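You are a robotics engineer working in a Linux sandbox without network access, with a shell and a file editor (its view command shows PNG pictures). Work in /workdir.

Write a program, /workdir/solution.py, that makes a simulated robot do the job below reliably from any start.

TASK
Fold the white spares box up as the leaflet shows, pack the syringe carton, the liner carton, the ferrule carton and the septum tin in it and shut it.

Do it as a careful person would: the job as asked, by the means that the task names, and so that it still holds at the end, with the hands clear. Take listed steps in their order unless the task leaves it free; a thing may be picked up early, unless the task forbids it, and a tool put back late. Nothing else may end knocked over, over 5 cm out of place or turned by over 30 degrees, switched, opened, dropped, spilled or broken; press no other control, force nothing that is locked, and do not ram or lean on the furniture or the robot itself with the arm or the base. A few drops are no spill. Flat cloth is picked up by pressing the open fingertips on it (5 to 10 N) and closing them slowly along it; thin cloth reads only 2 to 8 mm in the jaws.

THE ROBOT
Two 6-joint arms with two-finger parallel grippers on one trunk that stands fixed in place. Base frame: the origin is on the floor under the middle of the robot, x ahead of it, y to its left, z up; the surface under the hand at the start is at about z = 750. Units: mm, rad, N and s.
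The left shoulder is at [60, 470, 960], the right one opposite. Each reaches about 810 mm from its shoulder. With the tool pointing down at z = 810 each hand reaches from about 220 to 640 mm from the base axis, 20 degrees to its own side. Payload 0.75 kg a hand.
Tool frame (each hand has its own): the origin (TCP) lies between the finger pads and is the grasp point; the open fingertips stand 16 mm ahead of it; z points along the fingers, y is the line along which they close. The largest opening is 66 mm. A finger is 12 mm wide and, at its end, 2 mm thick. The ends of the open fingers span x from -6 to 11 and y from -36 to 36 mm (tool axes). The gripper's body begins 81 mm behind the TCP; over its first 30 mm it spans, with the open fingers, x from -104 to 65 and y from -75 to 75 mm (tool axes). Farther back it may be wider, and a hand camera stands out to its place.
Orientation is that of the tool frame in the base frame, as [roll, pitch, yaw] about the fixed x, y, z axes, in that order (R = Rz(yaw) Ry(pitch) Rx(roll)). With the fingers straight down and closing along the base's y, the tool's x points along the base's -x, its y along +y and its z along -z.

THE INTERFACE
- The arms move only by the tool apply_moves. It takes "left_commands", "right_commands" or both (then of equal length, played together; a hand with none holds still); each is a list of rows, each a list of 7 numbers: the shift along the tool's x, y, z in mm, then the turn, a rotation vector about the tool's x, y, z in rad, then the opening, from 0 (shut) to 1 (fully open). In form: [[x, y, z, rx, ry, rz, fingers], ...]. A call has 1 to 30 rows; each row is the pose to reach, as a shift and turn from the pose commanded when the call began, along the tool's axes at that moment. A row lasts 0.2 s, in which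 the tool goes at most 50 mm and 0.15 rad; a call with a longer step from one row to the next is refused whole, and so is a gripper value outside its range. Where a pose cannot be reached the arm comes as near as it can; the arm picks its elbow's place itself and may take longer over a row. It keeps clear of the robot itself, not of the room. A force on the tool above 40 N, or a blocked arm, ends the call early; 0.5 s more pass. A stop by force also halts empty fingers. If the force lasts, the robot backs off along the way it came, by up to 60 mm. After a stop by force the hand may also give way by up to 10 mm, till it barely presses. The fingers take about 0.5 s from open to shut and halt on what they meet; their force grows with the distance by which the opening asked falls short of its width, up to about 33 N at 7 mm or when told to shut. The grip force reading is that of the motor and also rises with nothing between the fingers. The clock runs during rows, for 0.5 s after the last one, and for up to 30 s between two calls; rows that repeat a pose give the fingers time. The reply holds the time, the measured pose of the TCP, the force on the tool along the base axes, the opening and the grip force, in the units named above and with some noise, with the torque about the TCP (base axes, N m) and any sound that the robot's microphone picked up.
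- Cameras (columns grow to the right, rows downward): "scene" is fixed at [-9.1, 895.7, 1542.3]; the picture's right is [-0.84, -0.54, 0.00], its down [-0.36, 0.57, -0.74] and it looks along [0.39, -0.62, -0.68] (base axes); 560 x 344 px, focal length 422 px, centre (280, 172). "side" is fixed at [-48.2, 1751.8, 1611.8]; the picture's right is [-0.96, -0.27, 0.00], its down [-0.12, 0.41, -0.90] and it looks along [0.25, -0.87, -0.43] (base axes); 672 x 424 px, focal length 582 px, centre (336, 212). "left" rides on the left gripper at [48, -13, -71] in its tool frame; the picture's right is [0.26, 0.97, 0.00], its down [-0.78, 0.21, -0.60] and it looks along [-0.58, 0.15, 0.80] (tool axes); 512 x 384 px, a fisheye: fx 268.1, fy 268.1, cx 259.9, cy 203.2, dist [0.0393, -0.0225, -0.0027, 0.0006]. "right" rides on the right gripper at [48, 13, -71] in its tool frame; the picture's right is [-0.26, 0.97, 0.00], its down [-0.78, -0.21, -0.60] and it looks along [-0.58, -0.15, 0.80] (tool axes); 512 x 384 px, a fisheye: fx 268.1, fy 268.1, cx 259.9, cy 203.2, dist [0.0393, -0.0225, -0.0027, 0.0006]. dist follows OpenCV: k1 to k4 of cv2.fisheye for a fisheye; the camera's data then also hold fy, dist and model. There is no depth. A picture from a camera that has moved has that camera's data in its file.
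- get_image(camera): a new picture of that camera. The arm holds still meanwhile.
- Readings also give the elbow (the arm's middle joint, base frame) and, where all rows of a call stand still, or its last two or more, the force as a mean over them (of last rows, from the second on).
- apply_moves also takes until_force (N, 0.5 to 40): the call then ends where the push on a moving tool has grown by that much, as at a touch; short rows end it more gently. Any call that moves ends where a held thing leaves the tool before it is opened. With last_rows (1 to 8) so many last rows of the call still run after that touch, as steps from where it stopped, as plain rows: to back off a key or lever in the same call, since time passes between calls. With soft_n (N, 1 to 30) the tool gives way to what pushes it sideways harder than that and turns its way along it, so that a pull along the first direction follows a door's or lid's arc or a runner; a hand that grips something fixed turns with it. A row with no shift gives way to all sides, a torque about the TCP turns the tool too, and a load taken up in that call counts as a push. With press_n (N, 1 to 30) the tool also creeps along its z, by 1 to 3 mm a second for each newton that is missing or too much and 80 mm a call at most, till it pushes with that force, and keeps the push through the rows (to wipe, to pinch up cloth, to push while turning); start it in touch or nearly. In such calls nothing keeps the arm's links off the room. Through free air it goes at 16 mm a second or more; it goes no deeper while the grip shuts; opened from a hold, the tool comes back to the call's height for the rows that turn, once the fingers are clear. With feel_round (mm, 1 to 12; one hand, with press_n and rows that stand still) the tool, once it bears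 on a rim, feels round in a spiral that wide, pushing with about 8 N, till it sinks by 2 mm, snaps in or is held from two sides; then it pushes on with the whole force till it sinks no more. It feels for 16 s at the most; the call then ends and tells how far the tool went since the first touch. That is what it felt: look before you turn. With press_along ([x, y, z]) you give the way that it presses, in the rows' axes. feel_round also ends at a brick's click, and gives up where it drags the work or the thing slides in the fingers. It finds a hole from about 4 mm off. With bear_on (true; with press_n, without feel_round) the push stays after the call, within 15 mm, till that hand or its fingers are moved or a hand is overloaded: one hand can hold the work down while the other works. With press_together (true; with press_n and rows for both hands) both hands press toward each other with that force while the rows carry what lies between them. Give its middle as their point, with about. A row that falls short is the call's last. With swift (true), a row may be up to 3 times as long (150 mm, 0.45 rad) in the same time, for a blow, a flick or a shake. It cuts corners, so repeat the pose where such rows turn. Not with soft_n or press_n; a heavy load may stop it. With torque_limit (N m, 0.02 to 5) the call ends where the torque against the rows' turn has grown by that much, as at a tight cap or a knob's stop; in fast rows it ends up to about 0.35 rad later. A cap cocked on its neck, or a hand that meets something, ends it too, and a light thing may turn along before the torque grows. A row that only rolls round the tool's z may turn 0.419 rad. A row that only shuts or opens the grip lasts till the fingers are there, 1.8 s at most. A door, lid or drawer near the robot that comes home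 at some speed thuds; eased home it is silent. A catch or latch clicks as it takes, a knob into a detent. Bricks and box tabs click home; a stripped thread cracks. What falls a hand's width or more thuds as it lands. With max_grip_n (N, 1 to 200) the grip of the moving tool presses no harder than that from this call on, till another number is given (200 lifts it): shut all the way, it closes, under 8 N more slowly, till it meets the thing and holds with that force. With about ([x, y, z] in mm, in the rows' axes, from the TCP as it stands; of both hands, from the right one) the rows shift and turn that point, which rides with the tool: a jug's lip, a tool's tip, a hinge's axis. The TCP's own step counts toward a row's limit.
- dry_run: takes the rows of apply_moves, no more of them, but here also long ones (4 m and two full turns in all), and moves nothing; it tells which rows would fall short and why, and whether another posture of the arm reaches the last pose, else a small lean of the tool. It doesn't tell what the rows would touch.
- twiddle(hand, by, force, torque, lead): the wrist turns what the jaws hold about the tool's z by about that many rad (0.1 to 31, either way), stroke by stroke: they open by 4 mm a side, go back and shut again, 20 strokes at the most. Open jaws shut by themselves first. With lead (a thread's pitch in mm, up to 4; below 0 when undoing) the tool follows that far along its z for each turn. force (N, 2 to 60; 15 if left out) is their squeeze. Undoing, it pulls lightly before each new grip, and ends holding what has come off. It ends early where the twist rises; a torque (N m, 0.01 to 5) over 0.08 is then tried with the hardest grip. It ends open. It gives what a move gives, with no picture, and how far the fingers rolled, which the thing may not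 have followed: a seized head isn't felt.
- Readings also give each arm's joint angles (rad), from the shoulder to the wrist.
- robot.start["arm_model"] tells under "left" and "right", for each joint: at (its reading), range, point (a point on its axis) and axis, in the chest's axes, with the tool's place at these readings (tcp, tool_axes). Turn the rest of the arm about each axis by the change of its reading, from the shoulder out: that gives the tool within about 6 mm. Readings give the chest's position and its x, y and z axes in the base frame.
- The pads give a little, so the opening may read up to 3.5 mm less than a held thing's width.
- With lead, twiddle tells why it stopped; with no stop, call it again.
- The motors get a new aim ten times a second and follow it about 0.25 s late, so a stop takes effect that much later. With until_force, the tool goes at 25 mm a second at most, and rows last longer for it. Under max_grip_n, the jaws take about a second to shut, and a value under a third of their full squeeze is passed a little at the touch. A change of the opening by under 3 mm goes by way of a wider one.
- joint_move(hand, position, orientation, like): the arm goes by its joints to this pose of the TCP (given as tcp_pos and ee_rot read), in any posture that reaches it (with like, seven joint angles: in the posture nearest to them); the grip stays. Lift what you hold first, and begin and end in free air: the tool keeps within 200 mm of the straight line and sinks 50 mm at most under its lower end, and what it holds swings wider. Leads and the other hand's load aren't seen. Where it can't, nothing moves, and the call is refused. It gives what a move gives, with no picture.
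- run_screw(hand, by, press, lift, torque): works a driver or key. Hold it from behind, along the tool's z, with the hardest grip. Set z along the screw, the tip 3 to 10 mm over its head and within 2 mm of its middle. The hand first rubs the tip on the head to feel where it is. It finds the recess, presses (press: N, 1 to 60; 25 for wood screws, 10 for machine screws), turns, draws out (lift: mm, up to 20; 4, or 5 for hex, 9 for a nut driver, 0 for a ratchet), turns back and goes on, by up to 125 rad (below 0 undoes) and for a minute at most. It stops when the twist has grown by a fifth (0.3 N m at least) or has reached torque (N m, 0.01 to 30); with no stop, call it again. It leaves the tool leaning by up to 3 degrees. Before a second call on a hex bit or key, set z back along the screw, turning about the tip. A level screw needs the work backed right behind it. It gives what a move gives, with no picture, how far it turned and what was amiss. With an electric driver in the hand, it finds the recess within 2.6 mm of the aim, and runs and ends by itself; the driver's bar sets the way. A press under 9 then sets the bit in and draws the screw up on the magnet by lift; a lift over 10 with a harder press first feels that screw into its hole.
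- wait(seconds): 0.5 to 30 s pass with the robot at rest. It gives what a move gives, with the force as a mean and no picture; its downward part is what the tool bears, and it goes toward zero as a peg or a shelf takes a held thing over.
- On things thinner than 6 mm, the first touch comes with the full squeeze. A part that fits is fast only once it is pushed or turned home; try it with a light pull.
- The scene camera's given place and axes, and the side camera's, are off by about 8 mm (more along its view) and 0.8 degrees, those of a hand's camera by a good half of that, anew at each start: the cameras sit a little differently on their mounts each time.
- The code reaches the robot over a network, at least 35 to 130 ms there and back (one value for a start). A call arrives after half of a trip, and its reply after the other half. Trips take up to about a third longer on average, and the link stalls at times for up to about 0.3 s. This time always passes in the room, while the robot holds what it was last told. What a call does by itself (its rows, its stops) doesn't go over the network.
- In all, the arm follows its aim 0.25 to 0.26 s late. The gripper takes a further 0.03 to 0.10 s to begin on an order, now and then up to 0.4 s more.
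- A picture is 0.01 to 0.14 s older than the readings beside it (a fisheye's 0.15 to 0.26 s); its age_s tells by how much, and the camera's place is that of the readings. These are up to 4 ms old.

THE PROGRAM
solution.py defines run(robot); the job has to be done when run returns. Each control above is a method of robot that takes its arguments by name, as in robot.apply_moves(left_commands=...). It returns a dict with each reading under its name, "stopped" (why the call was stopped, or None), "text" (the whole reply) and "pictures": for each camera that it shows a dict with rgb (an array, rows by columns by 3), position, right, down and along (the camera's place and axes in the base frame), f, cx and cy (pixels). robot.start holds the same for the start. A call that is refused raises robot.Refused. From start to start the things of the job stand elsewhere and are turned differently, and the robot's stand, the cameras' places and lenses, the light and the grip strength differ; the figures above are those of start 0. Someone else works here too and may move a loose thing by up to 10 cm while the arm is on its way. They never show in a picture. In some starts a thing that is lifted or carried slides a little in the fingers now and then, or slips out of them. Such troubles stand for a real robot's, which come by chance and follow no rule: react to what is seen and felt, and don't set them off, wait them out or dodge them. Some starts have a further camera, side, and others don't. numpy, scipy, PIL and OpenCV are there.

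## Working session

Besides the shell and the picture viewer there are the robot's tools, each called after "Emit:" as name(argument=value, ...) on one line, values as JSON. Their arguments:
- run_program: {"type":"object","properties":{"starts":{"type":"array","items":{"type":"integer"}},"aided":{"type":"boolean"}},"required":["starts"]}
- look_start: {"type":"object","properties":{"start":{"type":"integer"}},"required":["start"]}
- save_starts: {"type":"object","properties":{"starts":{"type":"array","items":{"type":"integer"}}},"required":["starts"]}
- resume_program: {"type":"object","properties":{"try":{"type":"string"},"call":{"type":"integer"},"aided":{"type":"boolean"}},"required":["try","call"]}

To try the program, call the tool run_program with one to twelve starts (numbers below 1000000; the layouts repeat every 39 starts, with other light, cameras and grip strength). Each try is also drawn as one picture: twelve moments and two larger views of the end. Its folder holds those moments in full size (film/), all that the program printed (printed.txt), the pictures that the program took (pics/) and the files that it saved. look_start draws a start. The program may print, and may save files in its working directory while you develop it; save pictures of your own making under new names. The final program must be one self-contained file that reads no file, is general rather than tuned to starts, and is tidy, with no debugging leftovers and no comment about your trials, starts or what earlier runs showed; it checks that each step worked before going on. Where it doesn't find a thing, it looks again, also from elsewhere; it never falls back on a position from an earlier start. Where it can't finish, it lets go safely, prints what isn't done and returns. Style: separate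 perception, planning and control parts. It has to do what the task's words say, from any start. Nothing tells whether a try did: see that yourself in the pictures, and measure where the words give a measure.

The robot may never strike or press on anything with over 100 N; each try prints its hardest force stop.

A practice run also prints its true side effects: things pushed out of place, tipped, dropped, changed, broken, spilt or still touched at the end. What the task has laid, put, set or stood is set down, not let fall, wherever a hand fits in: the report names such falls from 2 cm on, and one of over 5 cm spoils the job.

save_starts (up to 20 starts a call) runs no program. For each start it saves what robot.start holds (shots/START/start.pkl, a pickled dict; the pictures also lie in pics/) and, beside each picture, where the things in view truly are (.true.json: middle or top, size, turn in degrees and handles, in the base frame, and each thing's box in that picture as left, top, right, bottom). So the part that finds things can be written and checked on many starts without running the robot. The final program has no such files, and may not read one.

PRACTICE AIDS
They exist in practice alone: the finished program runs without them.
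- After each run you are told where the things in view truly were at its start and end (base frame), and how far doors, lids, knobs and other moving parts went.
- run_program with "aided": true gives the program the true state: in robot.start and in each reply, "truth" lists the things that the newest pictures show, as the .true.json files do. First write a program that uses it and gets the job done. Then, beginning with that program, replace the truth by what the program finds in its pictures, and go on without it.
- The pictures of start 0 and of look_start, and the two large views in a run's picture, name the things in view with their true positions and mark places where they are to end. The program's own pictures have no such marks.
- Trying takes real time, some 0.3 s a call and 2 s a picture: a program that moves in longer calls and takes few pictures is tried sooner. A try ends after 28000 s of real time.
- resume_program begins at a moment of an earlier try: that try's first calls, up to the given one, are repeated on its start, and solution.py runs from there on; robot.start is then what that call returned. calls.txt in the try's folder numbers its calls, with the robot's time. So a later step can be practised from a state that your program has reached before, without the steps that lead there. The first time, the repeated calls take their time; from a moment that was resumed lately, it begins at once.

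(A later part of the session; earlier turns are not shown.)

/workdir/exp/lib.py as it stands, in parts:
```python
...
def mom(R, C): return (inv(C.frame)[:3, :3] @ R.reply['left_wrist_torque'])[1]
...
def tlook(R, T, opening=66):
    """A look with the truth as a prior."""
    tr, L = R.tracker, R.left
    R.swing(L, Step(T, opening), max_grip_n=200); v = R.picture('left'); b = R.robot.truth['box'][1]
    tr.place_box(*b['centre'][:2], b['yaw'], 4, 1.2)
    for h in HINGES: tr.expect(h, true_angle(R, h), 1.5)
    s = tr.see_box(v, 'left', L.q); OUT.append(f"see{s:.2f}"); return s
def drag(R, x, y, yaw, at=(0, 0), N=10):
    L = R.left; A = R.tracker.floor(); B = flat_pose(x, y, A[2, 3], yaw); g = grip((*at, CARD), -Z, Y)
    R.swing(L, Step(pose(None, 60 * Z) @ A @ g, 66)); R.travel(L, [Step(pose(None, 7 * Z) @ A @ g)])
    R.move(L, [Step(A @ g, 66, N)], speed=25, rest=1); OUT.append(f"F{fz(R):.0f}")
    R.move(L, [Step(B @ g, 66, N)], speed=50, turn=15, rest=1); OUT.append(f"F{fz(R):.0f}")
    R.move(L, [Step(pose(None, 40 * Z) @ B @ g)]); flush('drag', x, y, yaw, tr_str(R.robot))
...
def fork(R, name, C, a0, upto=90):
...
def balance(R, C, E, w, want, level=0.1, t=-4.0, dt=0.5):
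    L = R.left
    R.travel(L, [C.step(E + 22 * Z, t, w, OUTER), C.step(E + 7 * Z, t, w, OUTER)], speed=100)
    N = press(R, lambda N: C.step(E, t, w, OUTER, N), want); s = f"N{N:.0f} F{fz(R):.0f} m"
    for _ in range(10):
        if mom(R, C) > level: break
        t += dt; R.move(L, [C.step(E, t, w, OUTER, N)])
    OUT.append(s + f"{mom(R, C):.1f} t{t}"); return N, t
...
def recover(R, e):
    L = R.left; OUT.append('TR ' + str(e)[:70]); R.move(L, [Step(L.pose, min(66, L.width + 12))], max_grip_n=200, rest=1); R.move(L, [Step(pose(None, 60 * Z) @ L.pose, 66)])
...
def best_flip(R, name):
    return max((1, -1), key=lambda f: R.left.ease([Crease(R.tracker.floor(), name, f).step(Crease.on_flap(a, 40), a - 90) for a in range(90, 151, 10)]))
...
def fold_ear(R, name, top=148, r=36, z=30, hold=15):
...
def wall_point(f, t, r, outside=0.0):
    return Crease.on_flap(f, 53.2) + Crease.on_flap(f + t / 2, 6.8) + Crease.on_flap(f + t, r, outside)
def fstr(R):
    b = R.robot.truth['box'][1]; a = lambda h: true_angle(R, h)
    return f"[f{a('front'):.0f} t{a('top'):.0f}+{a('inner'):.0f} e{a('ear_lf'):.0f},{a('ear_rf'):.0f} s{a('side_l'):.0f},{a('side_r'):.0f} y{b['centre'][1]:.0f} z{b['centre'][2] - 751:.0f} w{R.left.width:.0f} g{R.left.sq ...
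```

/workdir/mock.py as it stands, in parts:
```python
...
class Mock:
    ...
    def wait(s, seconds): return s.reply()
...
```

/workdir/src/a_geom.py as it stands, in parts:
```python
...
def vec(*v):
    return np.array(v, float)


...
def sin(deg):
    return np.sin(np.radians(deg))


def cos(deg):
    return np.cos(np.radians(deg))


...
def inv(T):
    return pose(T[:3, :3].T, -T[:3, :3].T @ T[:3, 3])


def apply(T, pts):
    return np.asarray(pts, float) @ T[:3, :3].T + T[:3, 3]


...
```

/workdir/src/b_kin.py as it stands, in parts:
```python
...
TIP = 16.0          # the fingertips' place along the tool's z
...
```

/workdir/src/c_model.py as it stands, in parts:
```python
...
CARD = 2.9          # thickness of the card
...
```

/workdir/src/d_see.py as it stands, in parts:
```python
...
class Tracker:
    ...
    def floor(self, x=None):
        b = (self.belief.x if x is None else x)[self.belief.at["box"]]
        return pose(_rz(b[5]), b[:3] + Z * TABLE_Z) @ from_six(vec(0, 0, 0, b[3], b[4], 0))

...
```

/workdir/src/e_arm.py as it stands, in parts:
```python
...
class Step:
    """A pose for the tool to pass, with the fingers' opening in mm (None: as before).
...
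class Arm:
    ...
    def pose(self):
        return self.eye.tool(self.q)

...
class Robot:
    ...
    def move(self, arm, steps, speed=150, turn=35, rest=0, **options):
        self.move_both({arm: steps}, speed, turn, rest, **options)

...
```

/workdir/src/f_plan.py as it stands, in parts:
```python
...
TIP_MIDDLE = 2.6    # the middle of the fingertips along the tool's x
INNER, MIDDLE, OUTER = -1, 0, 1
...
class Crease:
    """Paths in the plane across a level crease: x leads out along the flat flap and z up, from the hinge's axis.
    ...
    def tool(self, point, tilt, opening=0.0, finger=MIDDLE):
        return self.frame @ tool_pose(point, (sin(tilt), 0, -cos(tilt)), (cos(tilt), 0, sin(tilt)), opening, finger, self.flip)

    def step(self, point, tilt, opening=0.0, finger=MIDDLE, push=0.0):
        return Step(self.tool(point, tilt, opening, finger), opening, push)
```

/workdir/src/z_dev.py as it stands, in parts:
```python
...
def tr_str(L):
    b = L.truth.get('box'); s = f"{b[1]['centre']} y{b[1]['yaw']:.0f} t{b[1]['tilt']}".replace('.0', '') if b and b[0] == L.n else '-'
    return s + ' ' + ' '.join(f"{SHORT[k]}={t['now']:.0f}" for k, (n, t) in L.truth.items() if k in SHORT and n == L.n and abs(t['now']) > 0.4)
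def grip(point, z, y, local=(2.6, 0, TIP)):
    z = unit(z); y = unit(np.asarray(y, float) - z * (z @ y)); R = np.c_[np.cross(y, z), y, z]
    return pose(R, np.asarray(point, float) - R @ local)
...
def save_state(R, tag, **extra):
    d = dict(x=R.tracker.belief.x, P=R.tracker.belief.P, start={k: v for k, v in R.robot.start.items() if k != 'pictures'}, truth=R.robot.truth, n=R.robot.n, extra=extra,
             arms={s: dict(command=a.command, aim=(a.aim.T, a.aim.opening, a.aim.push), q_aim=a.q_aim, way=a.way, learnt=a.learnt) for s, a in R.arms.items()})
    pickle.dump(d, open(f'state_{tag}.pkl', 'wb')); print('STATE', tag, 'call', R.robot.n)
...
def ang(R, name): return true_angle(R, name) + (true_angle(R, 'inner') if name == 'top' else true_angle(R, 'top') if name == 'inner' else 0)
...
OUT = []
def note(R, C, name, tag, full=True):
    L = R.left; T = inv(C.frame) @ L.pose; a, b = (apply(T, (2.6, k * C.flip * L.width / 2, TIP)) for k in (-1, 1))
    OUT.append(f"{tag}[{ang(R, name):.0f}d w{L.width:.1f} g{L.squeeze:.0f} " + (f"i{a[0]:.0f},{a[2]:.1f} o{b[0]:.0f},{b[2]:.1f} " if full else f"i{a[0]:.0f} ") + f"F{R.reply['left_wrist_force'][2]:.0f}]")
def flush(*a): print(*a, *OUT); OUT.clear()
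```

```bash
cd /workdir; cat exp/lib.py; echo ------; cat exp/e16.py; cat mk
```

```text
def tilt_of(R, C):
    T = inv(C.frame) @ R.left.pose; return np.degrees(np.arctan2(T[0, 2], -T[2, 2]))
def mom(R, C): return (inv(C.frame)[:3, :3] @ R.reply['left_wrist_torque'])[1]
def fz(R): return R.reply['left_wrist_force'][2]
def tlook(R, T, opening=66):
    """A look with the truth as a prior."""
    tr, L = R.tracker, R.left
    R.swing(L, Step(T, opening), max_grip_n=200); v = R.picture('left'); b = R.robot.truth['box'][1]
    tr.place_box(*b['centre'][:2], b['yaw'], 4, 1.2)
    for h in HINGES: tr.expect(h, true_angle(R, h), 1.5)
    s = tr.see_box(v, 'left', L.q); OUT.append(f"see{s:.2f}"); return s
def drag(R, x, y, yaw, at=(0, 0), N=10):
    L = R.left; A = R.tracker.floor(); B = flat_pose(x, y, A[2, 3], yaw); g = grip((*at, CARD), -Z, Y)
    R.swing(L, Step(pose(None, 60 * Z) @ A @ g, 66)); R.travel(L, [Step(pose(None, 7 * Z) @ A @ g)])
    R.move(L, [Step(A @ g, 66, N)], speed=25, rest=1); OUT.append(f"F{fz(R):.0f}")
    R.move(L, [Step(B @ g, 66, N)], speed=50, turn=15, rest=1); OUT.append(f"F{fz(R):.0f}")
    R.move(L, [Step(pose(None, 40 * Z) @ B @ g)]); flush('drag', x, y, yaw, tr_str(R.robot))
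def pinch(R, name, C, want=20, d=9, ex=7, t0=-3.2, roll=42, force=200):
    tr, L = R.tracker, R.left; n = C.length - (3 if name in ('top', 'inner') else 0) * 0
    d = min(d, 61.5 - n); w = n + d + 4; P = vec(-d, 0, CARD / 2)
    R.travel(L, [C.step(P + 20 * Z, t0, w, INNER), C.step(P + 7 * Z, t0, w, INNER)], speed=100)
    N = 10
    R.move(L, [C.step(P, t0, w, INNER, N)], speed=25, rest=1)
    for _ in range(4):
        if fz(R) > want - 2: break
        N += min(want - fz(R), 8); R.move(L, [C.step(P, t0, w, INNER, N)], speed=25, rest=1)
    OUT.append(f"N{N:.0f} {tilt_of(R, C):.1f}/{mom(R, C):.1f}"); note(R, C, name, 't')
    c = n + d - ex
    R.move(L, [Step(C.tool(P, t0, w, INNER), c, N)], rest=3, max_grip_n=force); note(R, C, name, f's{mom(R, C):.1f}', False)
    w = min(L.width + 2, n + d); P = vec(n - w, 0, CARD / 2); c = min(c, L.width - 2)
    R.move(L, [Step(C.tool(P - X * max(r, 0) / 8, r, w, INNER), c - r / 14, N) for r in (2, 7, 12, 22, 32, 42) if r <= roll], turn=25); note(R, C, name, 'R', False)
    ok = L.squeeze > 2
    R.move(L, [Step(C.tool(P + 12 * Z, roll, w, INNER), c), C.step((n / 2, 0, 60), roll * .6, 66)], max_grip_n=200)
    return ok
def fork(R, name, C, a0, upto=90):
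    L = R.left; n = C.length
    E = C.on_flap(a0, n, CARD / 2); zt = 3.0; h = E[2] - zt; w = min(E[0] + 12, 66)
    R.travel(L, [C.step((E[0] + 5, 0, zt + 20), 0, w, OUTER), C.step((E[0] + 5, 0, zt + 5), 0, w, OUTER)], speed=100)
    R.move(L, [C.step((E[0] + 5, 0, zt), 0, w, OUTER)], speed=30)
    def at(a, opening=0):
        E = C.on_flap(a, n, CARD / 2); w = h / np.tan(np.radians(a)) + CARD / sin(a)
        return Step(C.tool(E - h * Z, 0, min(w, E[0]), OUTER), opening)
    R.move(L, [at(a0)], rest=2); note(R, C, name, 'met')
    for part in ((a0 + 4, a0 + 8, 32), (40, 50), (62, 76, 90)):
        R.move(L, [at(a) for a in part], speed=40); note(R, C, name, 'f', False)
    return n - h
def fold(R, name, C, r, top, hold=15):
    L = R.left
    R.move(L, [Step(C.tool(C.on_flap(a, r), a - 90), 0) for a in np.linspace(90, top, 7)[1:]], turn=25, rest=1); note(R, C, name, f'{top}')
    R.robot.wait(seconds=hold); note(R, C, name, 'held', False); back = 0.6 * top
    R.move(L, [Step(C.tool(C.on_flap(a, r), a - 90), 0) for a in np.linspace(top, back, 7)[1:]], turn=25)
    R.move(L, [Step(L.aim.T, 20)], rest=2); R.move(L, [Step(pose(None, 50 * Z) @ L.aim.T, 20)]); note(R, C, name, 'rest', False)
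def raise_flap(R, name, flip=None):
    L = R.left; C = dcrease(R, name, flip)
    for k, v in enumerate([dict(), dict(d=5.5), dict(want=24, t0=-4), dict(d=12, force=8, ex=9), dict(), dict(d=5.5, t0=-2.5)] * 2):
        tlook(R, C.tool((C.length / 2, 0, 85), 0)); C = dcrease(R, name, C.flip); a0 = ang(R, name)
        if a0 > 11: break
        try: pinch(R, name, C, **v)
        except Trouble as e:
            OUT.append('TR ' + str(e)[:70]); R.move(L, [Step(pose(None, 60 * Z) @ L.pose, 66)], max_grip_n=200)
        flush(name, *v.items())
    r = fork(R, name, C, max(a0, 11)); flush(name, 'fork')
    return C, r
def press(R, step, want=20, N=10):
    L = R.left; R.move(L, [step(N)], speed=25, rest=1)
    for _ in range(4):
        if fz(R) > want - 2: break
        N += min(want - fz(R), 8); R.move(L, [step(N)], speed=25, rest=1)
    return N
def pinch2(R, name, C, want=18, d=12, ex=3, level=0.0, roll=12, force=200, turn=25):
    tr, L = R.tracker, R.left; n = C.length
    d = min(d, 62 - n); w = n + d + 3.5; E = vec(n + 3.5, 0, -CARD / 2); t = -5.0
    R.travel(L, [C.step(E + 22 * Z, t, w, OUTER), C.step(E + 7 * Z, t, w, OUTER)], speed=100)
    N = press(R, lambda N: C.step(E, t, w, OUTER, N), want); s = f"N{N:.0f} F{fz(R):.0f} m"
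    for _ in range(10):
        s += f"{mom(R, C):.1f} "
        if mom(R, C) > level: break
        t += 0.5; R.move(L, [C.step(E, t, w, OUTER, N)])
    OUT.append(s + f"t{t}"); P = apply(inv(C.frame) @ C.tool(E, t, w, OUTER), (TIP_MIDDLE, -C.flip * w / 2, TIP))
    c = n + d - ex
    R.move(L, [Step(C.tool(P, t, n + d, INNER), c, N)], rest=2, max_grip_n=force); note(R, C, name, f's{mom(R, C):.1f}', False)
    w = L.width + 1; P = vec(n - w, 0, P[2]); c = min(c, L.width - 2)
    R.move(L, [Step(C.tool(P - X * max(r, 0) / 8, r, w, INNER), c - r / 14, N) for r in (2, 7, 12, 22, 32, 42) if r <= roll], turn=turn); note(R, C, name, 'R', False)
    R.move(L, [Step(C.tool(P + 12 * Z, roll, w, INNER), c), C.step((n / 2, 0, 50), roll * .6, 66)], max_grip_n=200)
def tab(R, flip, x=50.5, push=3, lift=12, N=6, force=200):
    L = R.left; F = R.tracker.floor(); side = -2.2 if flip > 0 else 7.45
    def at(y, z, w, N=0): return Step(F @ grip((x, y, z), -Z, -flip * X, (side, 0, TIP)), w, N)
    R.travel(L, [at(-197, 22, 42), at(-197, 7, 42)], speed=100)
    N = press(R, lambda N: at(-197, 0, 42, N), 12, N); OUT.append(f"N{N:.0f} F{fz(R):.0f}")
    R.move(L, [at(-191.3 + push, 0, 42, N)], speed=20, rest=1); OUT.append(tr_str(R.robot)[:16])
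    R.move(L, [at(-191.3 + push, 0, 22, N)], rest=3, max_grip_n=force); OUT.append(f"w{L.width} g{L.squeeze}")
    R.move(L, [at(-191.3 + push, lift, 22)], speed=20, rest=1); OUT.append(f"w{L.width} g{L.squeeze} {tr_str(R.robot)}")
    R.move(L, [at(-191.3 + push, lift, 44), at(-197, 40, 44)], max_grip_n=200)
def balance(R, C, E, w, want, level=0.1, t=-4.0, dt=0.5):
    L = R.left
    R.travel(L, [C.step(E + 22 * Z, t, w, OUTER), C.step(E + 7 * Z, t, w, OUTER)], speed=100)
    N = press(R, lambda N: C.step(E, t, w, OUTER, N), want); s = f"N{N:.0f} F{fz(R):.0f} m"
    for _ in range(10):
        if mom(R, C) > level: break
        t += dt; R.move(L, [C.step(E, t, w, OUTER, N)])
    OUT.append(s + f"{mom(R, C):.1f} t{t}"); return N, t
def slit(R, name, C, want=18, more=0.5, roll=12, rows=10):
    L = R.left; n = 50.8; w = 56; E = vec(n + 2.5, 0, -CARD / 2)
    N, t = balance(R, C, E, w, want); t += more
    R.move(L, [C.step(E - 3 * X, t, w - 3, OUTER, N)], rest=1); note(R, C, name, f'a{mom(R, C):.1f}')
    E = E - 3 * X
    R.move(L, [C.step(E, t, c, OUTER, N) for c in (49, 45)], rest=2); note(R, C, name, f'b{mom(R, C):.1f}')
    R.move(L, [Step(C.tool(E, t + 0.7, 47, OUTER), 41, N)], rest=2); note(R, C, name, f'c{mom(R, C):.1f}')
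    w = 47; P = vec(3.5, 0, 0)
    R.move(L, [Step(C.tool(P, r, w, INNER), 41, N / 2) for r in (2, 7, 12, 22, 32, 42) if r <= roll], turn=25); note(R, C, name, 'R', False)
    R.move(L, [Step(C.tool(P + 12 * Z, roll, w, INNER), 56), C.step((n / 2, 0, 50), roll * .6, 66)], max_grip_n=200)
def pinch3(R, name, C, want=24, d=12, ex=5, back=0.5, roll=12, dwell=3, slow=(0.3, 0.6, 1.0, 1.5, 2.5), drag=0):
    L = R.left; n = C.length
    d = min(d, 62 - n); w = n + d + 3.5; E = vec(n + 3.5, 0, -CARD / 2)
    N, t = balance(R, C, E, w, want); E = vec(n - drag, 0, E[2]); c = n + d - ex
    R.move(L, [Step(C.tool(E, t, n + d - 1, OUTER), c, N)], rest=1); note(R, C, name, f's{mom(R, C):.1f}', False)
    R.move(L, [Step(C.tool(E, t - back, L.width + 1, OUTER), c, N)], rest=dwell); note(R, C, name, f'b{mom(R, C):.1f}', False)
    w = L.width + 1; P = apply(inv(C.frame) @ C.tool(E, t, w, OUTER), (TIP_MIDDLE, -C.flip * w / 2, TIP)); c = min(c, L.width - 2)
    R.move(L, [Step(C.tool(P, t + r, w, INNER), c, N) for r in slow] + [Step(C.tool(P - X * r / 8, r, w, INNER), c - r / 14, N) for r in (2, 7, 12, 22, 32, 42) if r <= roll], turn=25); note(R, C, name, 'R', False)
    R.move(L, [Step(C.tool(P + 12 * Z, roll, w, INNER), c), C.step((n / 2, 0, 50), roll * .6, 66)], max_grip_n=200)
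def recover(R, e):
    L = R.left; OUT.append('TR ' + str(e)[:70]); R.move(L, [Step(L.pose, min(66, L.width + 12))], max_grip_n=200, rest=1); R.move(L, [Step(pose(None, 60 * Z) @ L.pose, 66)])
def raise_flap(R, name, flip, slits=()):
    L = R.left; tr = R.tracker; C = Crease(tr.floor(), name, flip)
    for k in range(8):
        along = slits[0] if slits and k % 2 == 0 else 0
        tlook(R, Crease(tr.floor(), name, flip, along * 0.7).tool((C.length / 2, 0, 85), 0)); a0 = ang(R, name)
        if a0 > 11: break
        try:
            if along: slit(R, name, Crease(tr.floor(), name, flip, along), roll=42)
            else: pinch3(R, name, Crease(tr.floor(), name, flip), back=0, slow=(1,), drag=2, dwell=1, roll=42)
        except Trouble as e: recover(R, e)
        flush(name, along)
    C = Crease(tr.floor(), name, flip)
    r = fork(R, name, C, max(a0, 11)); flush(name, 'fork')
    return C, r
def best_flip(R, name):
    return max((1, -1), key=lambda f: R.left.ease([Crease(R.tracker.floor(), name, f).step(Crease.on_flap(a, 40), a - 90) for a in range(90, 151, 10)]))
def ear_tool(R, name, a, r, z, flip, lean=0):
    ps = panel_poses(R.tracker.floor(), {**R.tracker.angles(), name: a}); p = PANELS[name]; s = np.sign(p.hinge[0]); T = ps[name]
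    return tool_pose(apply(T, (s * (91.5 + z), p.hinge[1] + p.outward[1] * r, CARD / 2)), T[:3, :3] @ (-s * X), T[:3, 2], flip=flip)
def fold_ear(R, name, top=148, r=36, z=30, hold=15):
    L = R.left; a0 = true_angle(R, name)
    flip = max((1, -1), key=lambda f: L.ease([Step(ear_tool(R, name, a, r, z, f)) for a in np.linspace(a0, top, 8)]))
    tlook(R, pose(None, 70 * Z) @ ear_tool(R, name, a0, r, z, flip), 40); at = lambda a, z=z: ear_tool(R, name, a, r, z, flip)
    R.travel(L, [Step(at(a0, z + 35), 24), Step(at(a0), 24)], speed=80); R.move(L, [Step(at(a0), 0)], rest=2); OUT.append(f"w{L.width} g{L.squeeze} {tr_str(R.robot)}")
    for part in np.array_split(np.linspace(a0, top, 13)[1:], 3):
        R.move(L, [Step(at(a), 0) for a in part]); OUT.append(f"{part[-1]:.0f}:{true_angle(R, name):.0f} {tr_str(R.robot)[:20]}")
    R.robot.wait(seconds=hold)
    R.move(L, [Step(at(a), 0) for a in np.linspace(top, 0.6 * top, 6)[1:]]); R.move(L, [Step(at(0.6 * top), 20)], rest=2); R.move(L, [Step(at(0.6 * top, z + 60), 20)])
    flush(name, flip, '->', tr_str(R.robot))
def raise_flap(R, name, flip, along=0):
    L = R.left; tr = R.tracker; C = Crease(tr.floor(), name, flip)
    for k in range(8):
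        tlook(R, Crease(tr.floor(), name, flip, along).tool((C.length / 2, 0, 85), 0)); a0 = ang(R, name)
        if a0 > 11: break
        try: pinch3(R, name, Crease(tr.floor(), name, flip, along), back=0, slow=(1,), drag=2, dwell=1, roll=42)
        except Trouble as e: recover(R, e)
        flush(name, along)
    C = Crease(tr.floor(), name, flip)
    r = fork(R, name, C, max(a0, 11)); flush(name, 'fork')
    return C, r
def fold(R, name, C, r, top, hold=12, N=4):
    L = R.left
    R.move(L, [Step(C.tool(C.on_flap(a, r), a - 90), 0, N) for a in np.linspace(90, top, 7)[1:]], turn=25, rest=1); note(R, C, name, f'{top}'); OUT.append(tr_str(R.robot)[:22])
    R.robot.wait(seconds=hold); note(R, C, name, 'held', False); back = 0.6 * top
    R.move(L, [Step(C.tool(C.on_flap(a, r), a - 90), 0) for a in np.linspace(top, back, 7)[1:]], turn=25)
    R.move(L, [Step(L.aim.T, 20)], rest=2); R.move(L, [Step(pose(None, 50 * Z) @ L.aim.T, 20)]); note(R, C, name, 'rest', False)
def pinch4(R, name, C, want=24, ex=6, back=0.0, dt=0.5, level=0.1, rolls=(0.5, 1, 2, 4, 8, 14), drag=0, gap=3.5, pre=0, yaw=0, one=False):
    L = R.left; n = C.length; w = 66; E = vec(n + gap, 0, -CARD / 2)
    if yaw: C.frame = C.frame @ turn_about(vec(n, 0, 0), Z, yaw)
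    N, t = balance(R, C, E, w, want, level, dt=dt); note(R, C, name, 'bal')
    E = vec(n - drag, 0, E[2]); c = w - gap - ex; t -= pre
    R.move(L, [Step(C.tool(E, t, w - gap - 1, OUTER), c, N)], rest=1); note(R, C, name, f's{mom(R, C):.1f}')
    if back: R.move(L, [Step(C.tool(E, t - back, L.width + 1, OUTER), c, N)], rest=1); note(R, C, name, f'b{mom(R, C):.1f}')
    w = L.width + 1; P = apply(inv(C.frame) @ C.tool(E, t, w, OUTER), (TIP_MIDDLE, -C.flip * w / 2, TIP)); c = min(c, L.width - 2)
    steps = [Step(C.tool(P - X * r / 8, t + r, w, INNER), c - r / 14, N) for r in rolls]
    for s in ([steps] if one else [[s] for s in steps]):
        R.move(L, s, turn=25); OUT.append(f"{tilt_of(R, C):.1f}:{ang(R, name):.1f}/g{L.squeeze:.0f}")
    R.move(L, [Step(C.tool(P + 12 * Z, 12, w, INNER), c), C.step((n / 2, 0, 50), 7, 66)], max_grip_n=200)
def pinch5(R, name, C, want=22, ex=5.5, drag=2.5, roll=42):
    L = R.left; n = C.length; gap = 3.5; w = min(66, n + gap + 13); E = vec(n + gap, 0, -CARD / 2)
    N, t = balance(R, C, E, w, want)
    E = vec(n - drag, 0, E[2]); c = w - gap - ex
    R.move(L, [Step(C.tool(E, t, w - gap - 1, OUTER), c, N)], rest=1); note(R, C, name, f's{mom(R, C):.1f}')
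    w = L.width + 1; P = apply(inv(C.frame) @ C.tool(E, t, w, OUTER), (TIP_MIDDLE, -C.flip * w / 2, TIP)); c = min(c, L.width - 2); d = w - n
    span = lambda r: d * cos(r) + np.sqrt(n * n - (d * sin(r))**2)
    R.move(L, [Step(C.tool(P - X * r / 12, t + r, span(r), INNER), c - (w - span(r)) - r / 20, N * (1 - r / 120)) for r in (1, 3, 8, 14, 22, 32, 44) if r <= roll + 2], turn=30); note(R, C, name, 'R', False)
    R.move(L, [Step(C.tool(P + 12 * Z, roll, span(roll), INNER), w), C.step((n / 2, 0, 60), roll * .6, 66)], max_grip_n=200)
def raise_flap(R, name, flip, along=0):
    L = R.left; tr = R.tracker; C = Crease(tr.floor(), name, flip)
    for k in range(8):
        tlook(R, Crease(tr.floor(), name, flip, along).tool((C.length / 2, 0, 85), 0)); a0 = ang(R, name)
        if a0 > 11: break
        try: pinch5(R, name, Crease(tr.floor(), name, flip, along))
        except Trouble as e: recover(R, e)
        flush(name, along)
    C = Crease(tr.floor(), name, flip)
    r = fork(R, name, C, max(a0, 11)); flush(name, 'fork')
    return C, r
def wall_point(f, t, r, outside=0.0):
    return Crease.on_flap(f, 53.2) + Crease.on_flap(f + t / 2, 6.8) + Crease.on_flap(f + t, r, outside)
def fstr(R):
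    b = R.robot.truth['box'][1]; a = lambda h: true_angle(R, h)
    return f"[f{a('front'):.0f} t{a('top'):.0f}+{a('inner'):.0f} e{a('ear_lf'):.0f},{a('ear_rf'):.0f} s{a('side_l'):.0f},{a('side_r'):.0f} y{b['centre'][1]:.0f} z{b['centre'][2] - 751:.0f} w{R.left.width:.0f} g{R.left.squeeze:.0f} F{fz(R):.0f}]" + ''.join(l for l in R.reply['text'].split('\n') if 'sound' in l or 'hear' in l or 'click' in l)
------
RESUME = '/workdir/runs/025_start0/state_side_l.pkl'
def experiment(R):
    tr, L = R.tracker, R.left
    name = 'side_r'; flip = best_flip(R, name)
    C, r = raise_flap(R, name, flip, 0); fold(R, name, C, r, 146); flush(name, flip, tr_str(R.robot))
    save_state(R, name)
    for name in ('ear_lf', 'ear_rf', 'ear_rb', 'ear_lb'):
        try: fold_ear(R, name, 155)
        except Trouble as e: recover(R, e); flush(name)
    save_state(R, 'ears')
    flip = best_flip(R, 'inner'); C, r = raise_flap(R, 'inner', flip); save_state(R, 'inner', r=r, flip=flip); C = Crease(tr.floor(), 'front', flip)
    for f, t in ((15, 85), (30, 80), (45, 72), (60, 66), (75, 60), (90, 58)):
        R.move(L, [Step(C.tool(wall_point(f, t, r), f + t - 90), 0)], speed=40, turn=25); OUT.append(f"{f},{t}" + fstr(R))
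    R.robot.wait(seconds=15); OUT.append(fstr(R)); flush()
    R.move(L, [Step(C.tool(wall_point(f, t, r), f + t - 90), 0) for f, t in ((75, 55), (60, 50), (47, 47))], speed=40, turn=25)
    R.move(L, [Step(L.aim.T, 20)], rest=2); R.move(L, [Step(pose(None, 40 * Z) @ L.aim.T, 20)]); OUT.append(fstr(R))
    tlook(R, tr.floor() @ grip((0, -60, 170), -Z, Y)); flush(tr_str(R.robot)); save_state(R, 'b')
#!/bin/bash
cd /workdir; cat src/[a-y]_*.py src/z_dev.py exp/lib.py exp/$1.py > solution.py; python3 -m py_compile solution.py && echo ok
```

```bash
cd /workdir; ls v show pics | head -80; cat runs/028_start0/more.txt; cat dev.py; cat mock.py | head -80
```

```text
show

pics:

v:
a.png
b.png
s0_left.png
s0_right.png
s0_scene.png
s0_side.png
scenes0.png
scenes1.png
side_r 0 see1.00 N20 F21 m1.2 t0.5 TR stopped in row 2 (left hand): the force on the tool passed its limit a
side_r 0 see1.00 N40 F18 m1.0 t-2.5 s0.9[0d w60.2 g10 i-7,0.0 o53,-2.2 F18] R[10d w52.1 g0 i-11 F6]
side_r 0 see0.97 N33 F20 m0.5 t-2.5 s1.0[11d w60.2 g10 i-7,0.6 o54,-1.3 F19] R[24d w52.9 g0 i-9 F9]
side_r fork see0.93 met[33d w25.8 g33 i16,11.0 o42,11.2 F16] f[65d w8.4 g33 i32 F3] f[90d w1.9 g33 i32 F-3] f[88d w1.8 g33 i4 F-5]
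side_r 1 [364, 259, 752] y0 t0 side_l=85 front=1 side_r=86 ear_rb=-7 ear_rf=-7 146[140d w2.8 g33 i-26,22.3 o-24,24.6 F9] [366, 255, 751] y1 t0  held[145d w2.8 g33 i-26 F9] rest[86d w19.9 g0 i-6 F-8]
STATE side_r call 101
ear_lf 1 -> [358, 274, 751] y9 t0 side_l=84 front=1 ear_lf=83 ear_lb=-7 side_r=86 ear_rf=-7 see0.76 w1.9 g33.0 [366, 259, 752] y1 t0 side_l=85 front=1 ear_lf=-8 ear_lb=-8 side_r=86 ear_rf=-7 47:40 [363, 265, 753] y6 t 101:90 [359, 271, 754] y9 t 155:145 [357, 272, 754] y9 t
ear_rf 1 -> [386, 301, 751] y-10 t0 front=1 ear_lf=83 side_r=86 ear_rf=75 see0.91 w2.0 g33.0 [358, 274, 752] y9 t0 front=1 side_r=86 ear_rf=-7 47:28 [384, 300, 753] y-8  101:82 [387, 300, 753] y-9  155:136 [387, 299, 751] y-9 
ear_rb -1 -> [438, 252, 752] y24 t0 side_l=84 ear_lf=83 ear_lb=-7 side_r=87 ear_rb=60 ear_rf=75 see0.85 w1.8 g32.6 [386, 301, 752] y-10 t0 side_l=84 ear_lb=-7 side_r=86 ear_rb=-7 ear_rf=75 47:14 [434, 255, 753] y22  101:67 [437, 251, 752] y24  155:121 [438, 250, 752] y24 
ear_lb -1 -> [426, 219, 752] y8 t0 side_l=84 front=1 ear_lf=83 ear_lb=77 side_r=86 ear_rb=60 ear_rf=75 see0.95 w1.8 g33.3 [438, 252, 752] y24 t0 side_l=84 ear_lf=83 ear_lb=-7 side_r=86 ear_rb=60 47:31 [427, 222, 752] y9 t 101:84 [426, 220, 751] y8 t 155:139 [425, 221, 752] y8 t
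STATE ears call 145
inner 0 see0.94 N26 F21 m1.0 t-2.0 s0.5[2d w62.7 g20 i-13,-0.7 o50,-2.7 F17] R[0d w53.6 g0 i-15 F8]
inner 0 see0.94 N31 F22 m1.2 t-1.5 s1.0[2d w61.3 g13 i-13,-0.8 o48,-2.6 F21] TR stopped in row 10 (left hand): the held thing left the tool; the comma
inner 0 see0.94 N33 F20 m1.0 t-2.0 s0.9[3d w61.8 g16 i-13,-0.7 o49,-2.9 F20] R[3d w48.9 g0 i-14 F8]
inner 0 see0.91 N30 F20 m0.9 t-2.0 s0.5[4d w62.1 g16 i-13,-0.7 o49,-3.0 F18] R[50d w52.1 g6 i-14 F8]
inner fork see0.91 met[12d w0.0 g24 i30,5.7 o30,5.7 F3] f[12d w0.0 g24 i40 F-6] f[12d w0.0 g24 i28 F-5] f[12d w0.0 g24 i2 F-6]
STATE inner call 213
15,85[f-0 t-1+13 e83,75 s84,86 y288 z1 w0 g24 F-3] 30,80[f-0 t-1+13 e83,75 s84,86 y288 z1 w0 g25 F-4] 45,72[f-0 t-1+13 e83,75 s84,86 y288 z1 w0 g24 F-4] 60,66[f-0 t-1+13 e83,75 s84,86 y288 z1 w0 g25 F-6] 75,60[f-0 t-1+13 e83,75 s84,86 y288 z1 w0 g24 F4] 90,58[f-0 t-1+13 e83,75 s84,86 y288 z1 w0 g24 F6] [f-0 t-1+13 e83,75 s84,86 y288 z1 w0 g24 F6]
[411, 288, 752] y4 t0 side_l=84 front=-0 ear_lf=83 top=-1 inner=13 ear_lb=77 side_r=86 ear_rb=60 ear_rf=75 [f-0 t-1+13 e83,75 s84,86 y288 z1 w20 g0 F-7] see0.89
STATE b call 225
import sys,pickle,json,glob,time
for f in ('a_geom','b_kin','c_model','d_see'): exec(open(f'/workdir/src/{f}.py').read())
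from PIL import Image
np.set_printoptions(suppress=True,linewidth=200)
def draw(tr,v,k=2,gain=True):
    im=cv2.resize(v.rgb,None,fx=k,fy=k,interpolation=cv2.INTER_CUBIC)
    P=lambda p:((np.asarray(p)+.5)*k-.5).round().astype(np.int32)
    ks,line,n,off,w,miss=tr.used
    for l,nn,o,ww in zip(line,n,off,w):
        cv2.polylines(im,[P(l[2:-2])],False,(0,200,0) if ww>.5 else (255,0,0))
        if ww<=.5:cv2.line(im,tuple(P(l[4])),tuple(P(l[4]+o*nn)),(255,0,0))
    for l in miss:cv2.polylines(im,[P(l[2:-2])],False,(0,0,255))
    return im
def sheet(ims,n,path='v/a.png'):
    h=max(i.shape[0] for i in ims);w=max(i.shape[1] for i in ims)
    W=np.zeros((h*(-(-len(ims)//n)),w*n,3),np.uint8)
    for k,i in enumerate(ims):W[k//n*h:k//n*h+i.shape[0],k%n*w:k%n*w+i.shape[1]]=i
    Image.fromarray(W).save(path)
def joints(r,h):return np.array(r[h+'_joint angles'])[Chain.USED]
"""Kinematic smoke test: python3 mock.py START"""
import sys, os, pickle, copy, json, glob
import numpy as np
sys.path.insert(0, '/workdir'); from lay import things
S = int(sys.argv[1]); os.makedirs(f'/tmp/mock_start{S}', exist_ok=True); os.chdir(f'/tmp/mock_start{S}')
g = {'__name__': 'sol'}; exec(compile(open('/workdir/solution.py').read(), 'solution.py', 'exec'), g)
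Rotation = g['Rotation']; st = pickle.load(open(f'/workdir/shots/{S % 39}/start.pkl', 'rb')); TH = things(S % 39)
class Mock:
    class Refused(Exception): pass
    def __init__(s):
        s.start = st; s.ch = {h: g['Chain'](st, h) for h in ('left', 'right')}
        s.q = {h: np.array(st[h + '_joint angles'])[g['Chain'].USED] for h in s.ch}; s.w = {h: 66. for h in s.ch}; s.t = 0; s.n = 0
        st['truth'] = list(TH.values())
    def reply(s):
        s.n += 1; r = {'stopped': None, 'text': '', 'clock': s.t, 'truth': list(TH.values()), 'pictures': st['pictures']}
        for h in s.ch:
            T = s.ch[h].forward(s.q[h])
            r.update({h + '_tcp_pos': T[:3, 3].tolist(), h + '_ee_rot': Rotation.from_matrix(T[:3, :3]).as_euler('xyz').tolist(), h + '_joint angles': np.insert(s.q[h], 2, 0).tolist(),
                      h + '_grip_width': max(s.w[h], 2.0), h + '_gripper_force': 10. * (s.w[h] < 2), h + '_wrist_force': [0, 0, 0], h + '_wrist_torque': [0, 0, 0]})
        return r
    def apply_moves(s, **a):
        for h in s.ch:
            rows = a.get(h + '_commands'); T0 = s.ch[h].forward(s.q[h]); assert rows is None or 1 <= len(rows) <= 30
            for r in rows or []:
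                q = s.ch[h].inverse(T0 @ g['from_six'](np.array(r[:6])), s.q[h]); assert q is not None
                if np.abs(q - s.q[h]).max() > 0.6: print('MOCK big joint step', h, (q - s.q[h]).round(2), q.round(2), file=sys.stderr)
                s.q[h] = q; s.w[h] = r[6] * 66
        s.t += 0.5 + 0.2 * max(len(a.get(h + '_commands') or []) for h in s.ch); return s.reply()
    def joint_move(s, hand, position, orientation, like):
        s.q[hand] = s.ch[hand].inverse(g['pose'](Rotation.from_euler('xyz', orientation).as_matrix(), position), np.array(like)[g['Chain'].USED]); s.t += 3; return s.reply()
    def get_image(s, camera): return {'pictures': st['pictures'], 'truth': list(TH.values())}
    def wait(s, seconds): return s.reply()
    def dry_run(s, **a): return s.reply()
b = TH['white spares box']; T = g['Tracker']
T.see_box = lambda *a, **k: 0.9; T.see_fingers = lambda *a: True
T.find_blank = lambda self, *a: self.place_box(*b['centre'][:2], b['yaw'], 1, 1) or 3.0
m = Mock()
if g.get('RESUME'):
    d = pickle.load(open(g['RESUME'], 'rb')); m.q = {h: a['q_aim'].copy() for h, a in d['arms'].items()}
    for h, a in d['arms'].items(): m.q[h] = m.ch[h].inverse(a['command'], m.q[h])
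    TH = {k: v[1] for k, v in d['truth'].items()}; m.start = m.reply()
g['run'](m); sys.stdout = sys.__stdout__
print('mock end', round(m.t), 's', m.n, 'calls'); os.system('grep -h TROUBLE more.txt 2>/dev/null; grep -h "cannot reach" more.txt | cut -c1-150')
```

View /workdir/runs/028_start0/film.png

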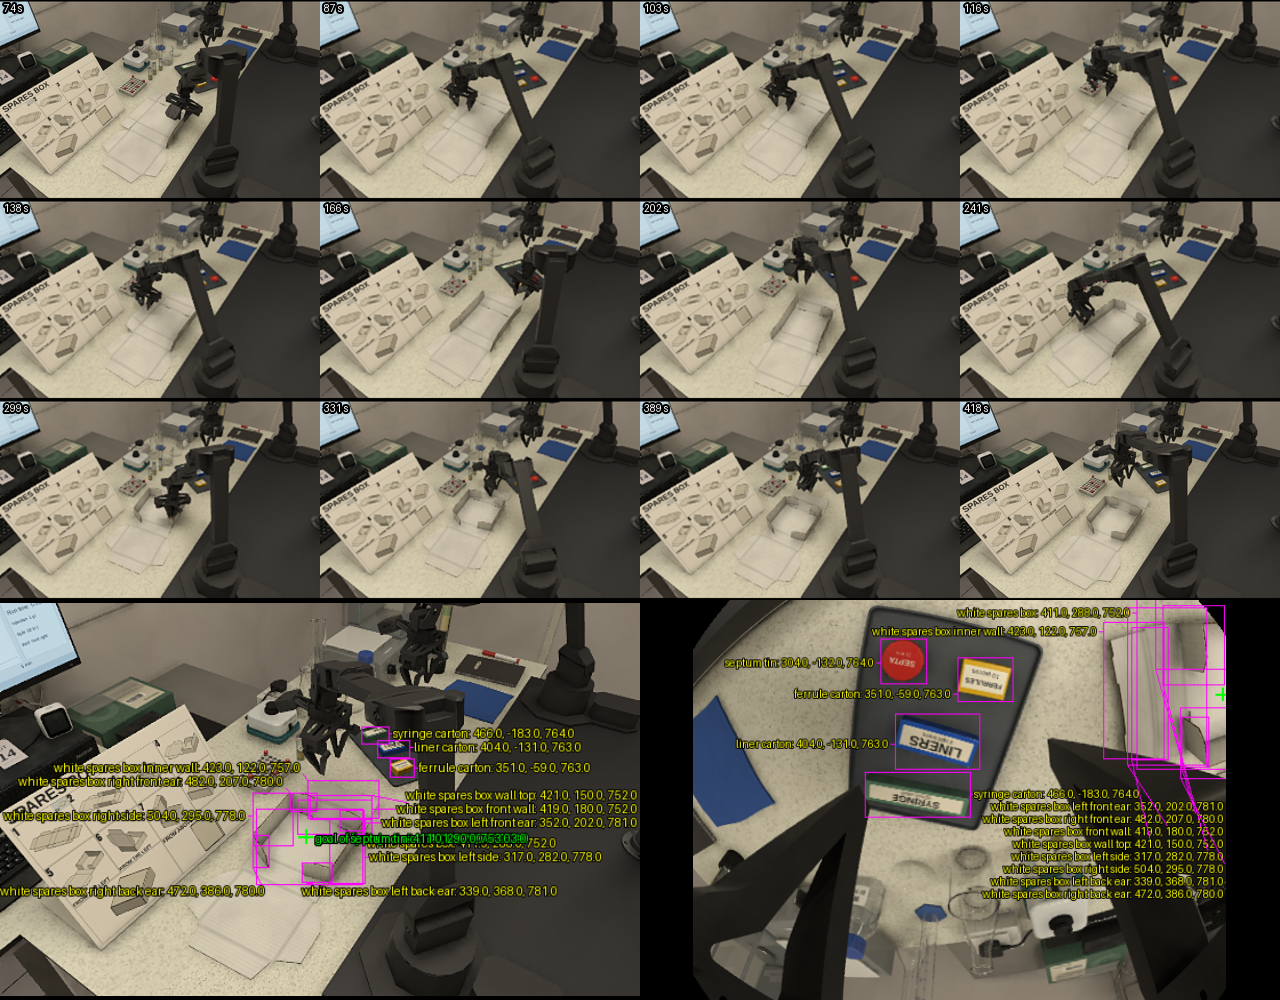

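```bash
cd /workdir; cat an12.py; python3 an12.py runs/028_start0/log.pkl 196 213 "inner wall" "wall top" 2>&1 | cut -c1-230; cat runs/028_start0/calls.txt | sed -n 196,215p | cut -c1-150; ls runs/028_start0/pics | tail -8
```

```text
exec(open('dev.py').read())
log=pickle.load(open(sys.argv[1],'rb')); a,b=int(sys.argv[2]),int(sys.argv[3])
for n,(k,arg,r) in enumerate(log):
    if not a<=n<=b: continue
    t={x['name'].replace('white spares box','').strip():x for x in r.get('truth') or []}
    s=' '.join(f"{k or 'box'}={x.get('now',x['centre'])}" for k,x in t.items() if k in sys.argv[4:] or k=='')
    if k=='get_image': print(n,k,s); continue
    print(n,k[:5],len(arg.get('left_commands',[])),r['clock'],r['left_tcp_pos'],'F',r['left_wrist_force'],r['left_wrist_torque'],'w',r['left_grip_width'],round(arg['left_commands'][-1][6]*66,1) if 'left_commands' in arg else '',r['left_gripper_force'],s)
196 366.2 s apply_moves
197 367.1 s apply_moves
198 368.1 s apply_moves
199 368.9 s apply_moves
200 369.6 s apply_moves
201 370.4 s apply_moves
202 371.1 s apply_moves
203 372.6 s apply_moves
204 375.3 s apply_moves
205 377.4 s apply_moves
206 379.1 s apply_moves
207 379.2 s get_image
208 381.1 s apply_moves
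209 381.9 s apply_moves
210 383.0 s apply_moves
211 384.4 s apply_moves
212 385.4 s apply_moves
213 387.4 s apply_moves
214 388.7 s apply_moves
215 389.9 s apply_moves
213_left.json
213_left.png
229_left.json
229_left.png
244_left.json
244_left.png
264_left.json
264_left.png
```

```bash
cd /workdir; python3 an12.py runs/028_start0/log.pkl 158 172 "inner wall" "wall top" 2>&1 | cut -c1-230; ls runs/028_start0/pics runs/028_start0/film
```

```text
158 apply 1 369.6 [429.3, 90.2, 766.7] F [10.4, -10.5, 20.8] [-0.33, 0.11, 0.11] w 65.2 66.0 0.1 box=[414.0, 254.0, 752.0] inner wall=2.7 wall top=0.8
159 apply 1 370.4 [429.2, 90.4, 766.5] F [10.8, -10.1, 19.3] [-0.37, 0.18, 0.05] w 65.1 66.0 0.2 box=[414.0, 254.0, 752.0] inner wall=2.7 wall top=0.8
160 apply 1 371.1 [429.2, 90.6, 766.3] F [13.4, -12.6, 21.2] [0.89, 0.35, 0.0] w 65.1 66.0 0.0 box=[414.0, 254.0, 752.0] inner wall=2.7 wall top=0.8
161 apply 2 372.6 [429.2, 90.9, 766.4] F [5.8, -7.3, 18.1] [0.46, -0.09, 0.06] w 62.1 57.0 16.5 box=[414.0, 254.0, 752.0] inner wall=2.9 wall top=1.2
162 apply 10 375.3 [423.7, 120.4, 781.8] F [6.5, -7.4, 8.5] [0.35, -0.31, 0.13] w 52.1 50.2 5.6 box=[411.0, 263.0, 751.0] inner wall=37.0 wall top=12.9
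163 apply 5 377.4 [431.0, 92.2, 830.2] F [-8.8, 7.8, 3.8] [0.03, 0.32, -0.07] w 66.0 66.0 0.0 box=[410.0, 267.0, 752.0] inner wall=12.5 wall top=0.5
164 apply 6 379.1 [430.5, 85.0, 855.1] F [-14.2, 16.4, -1.1] [-0.31, -0.19, 0.02] w 66.0 66.0 0.1 box=[410.0, 267.0, 752.0] inner wall=12.5 wall top=0.5
165 get_image box=[410.0, 267.0, 752.0] inner wall=12.5 wall top=0.5
166 apply 6 381.1 [421.0, 97.6, 774.9] F [1.1, -1.5, 4.7] [0.24, 0.21, 0.02] w 60.8 60.8 0.2 box=[410.0, 267.0, 752.0] inner wall=12.5 wall top=0.5
167 apply 1 381.9 [422.5, 98.2, 771.4] F [3.3, -4.9, 4.1] [0.3, 0.18, 0.02] w 60.8 60.8 0.2 box=[410.0, 267.0, 752.0] inner wall=12.5 wall top=0.5
168 apply 3 383.0 [425.4, 92.4, 774.5] F [-13.5, 14.3, 2.7] [-0.2, -0.21, -0.04] w 0.0 0.0 24.3 box=[411.0, 288.0, 752.0] inner wall=12.9 wall top=-1.0
169 apply 4 384.4 [427.3, 82.8, 794.7] F [1.4, -2.0, -6.1] [-0.05, -0.14, 0.0] w 0.0 0.0 24.5 box=[411.0, 288.0, 752.0] inner wall=12.9 wall top=-1.0
170 apply 2 385.4 [422.9, 94.2, 801.4] F [13.1, -15.1, -5.1] [-0.31, -0.22, 0.05] w 0.0 0.0 24.5 box=[411.0, 288.0, 752.0] inner wall=12.9 wall top=-1.0
171 apply 6 387.4 [420.8, 120.3, 812.9] F [10.9, -10.9, -5.7] [0.03, -0.01, 0.03] w 0.0 0.0 24.4 box=[411.0, 288.0, 752.0] inner wall=12.9 wall top=-1.0
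172 apply 4 388.7 [420.9, 138.7, 831.3] F [13.1, -12.5, -3.0] [0.19, 0.21, -0.06] w 0.0 0.0 24.5 box=[411.0, 288.0, 752.0] inner wall=12.9 wall top=-1.0
runs/028_start0/film:
00_74s.png
01_87s.png
02_103s.png
03_116s.png
04_138s.png
05_166s.png
06_202s.png
07_241s.png
08_299s.png
09_331s.png
10_389s.png
11_418s.png

runs/028_start0/pics:
058_left.json
058_left.png
079_left.json
079_left.png
096_left.json
096_left.png
112_left.json
112_left.png
128_left.json
128_left.png
142_left.json
142_left.png
154_left.json
154_left.png
167_left.json
167_left.png
180_left.json
180_left.png
195_left.json
195_left.png
213_left.json
213_left.png
229_left.json
229_left.png
244_left.json
244_left.png
264_left.json
264_left.png
```

```bash
cd /workdir; cat >> exp/lib.py <<'EOF'
def pinch5(R, name, C, want=22, ex=5.5, drag=2.5, roll=42, hold=7):
    L = R.left; n = C.length; gap = 3.5; w = min(66, n + gap + 13); E = vec(n + gap, 0, -CARD / 2)
    N, t = balance(R, C, E, w, want)
    E = vec(n - drag, 0, E[2]); c = w - gap - ex
    R.move(L, [Step(C.tool(E, t, w - gap - 1, OUTER), c, N)], rest=1); note(R, C, name, f's{mom(R, C):.1f}')
    w = L.width + 1; P = apply(inv(C.frame) @ C.tool(E, t, w, OUTER), (TIP_MIDDLE, -C.flip * w / 2, TIP)); c = min(c, L.width - 2); d = w - n
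    span = lambda r: d * cos(r) + np.sqrt(n * n - (d * sin(r))**2)
    R.move(L, [Step(C.tool(P - X * r / 12, t + r, span(r), INNER), c - (w - span(r)) - r / 20, N * (1 - r / 120)) for r in (1, 3, 8, 14, 22, 32, 44) if r <= roll + 2], turn=30); note(R, C, name, 'R', False)
    if L.squeeze > 2: R.robot.wait(seconds=hold); note(R, C, name, 'H', False)
    R.move(L, [Step(C.tool(P + 12 * Z, roll, span(roll), INNER), w), C.step((n / 2, 0, 60), roll * .6, 66)], max_grip_n=200)
def raise_flap(R, name, flip, along=0):
    L = R.left; tr = R.tracker; C = Crease(tr.floor(), name, flip)
    for k in range(8):
        tlook(R, Crease(tr.floor(), name, flip, along).tool((C.length / 2, 0, 85), 0)); a0 = ang(R, name)
        if a0 > 16: break
        try: pinch5(R, name, Crease(tr.floor(), name, flip, along))
        except Trouble as e: recover(R, e)
        flush(name, along)
    C = Crease(tr.floor(), name, flip)
    r = fork(R, name, C, max(a0, 11)); flush(name, 'fork')
    return C, r
EOF
cat > exp/e17.py <<'EOF'
RESUME = '/workdir/runs/028_start0/state_ears.pkl'
def experiment(R):
    tr, L = R.tracker, R.left
    for name in ('ear_rb', 'ear_rf'):
        try: fold_ear(R, name, 150)
        except Trouble as e: recover(R, e); flush(name)
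    tlook(R, tr.floor() @ grip((0, 0, 170), -Z, Y)); drag(R, 380, 290, 5)
    tlook(R, tr.floor() @ grip((0, 0, 170), -Z, Y))
    save_state(R, 'ears')
    flip = best_flip(R, 'inner'); C, r = raise_flap(R, 'inner', flip); save_state(R, 'inner', r=r, flip=flip); C = Crease(tr.floor(), 'front', flip)
    for f, t in ((15, 85), (30, 80), (45, 72), (60, 66), (75, 60), (90, 58)):
        R.move(L, [Step(C.tool(wall_point(f, t, r), f + t - 90), 0)], speed=40, turn=25); OUT.append(f"{f},{t}" + fstr(R))
    R.robot.wait(seconds=15); OUT.append(fstr(R)); flush()
    R.move(L, [Step(C.tool(wall_point(f, t, r), f + t - 90), 0) for f, t in ((75, 55), (60, 50), (47, 47))], speed=40, turn=25)
    R.move(L, [Step(L.aim.T, 20)], rest=2); R.move(L, [Step(pose(None, 40 * Z) @ L.aim.T, 20)]); OUT.append(fstr(R))
    tlook(R, tr.floor() @ grip((0, -60, 170), -Z, Y)); flush(tr_str(R.robot)); save_state(R, 'b')
EOF
./mk e17
```

```text
ok
```

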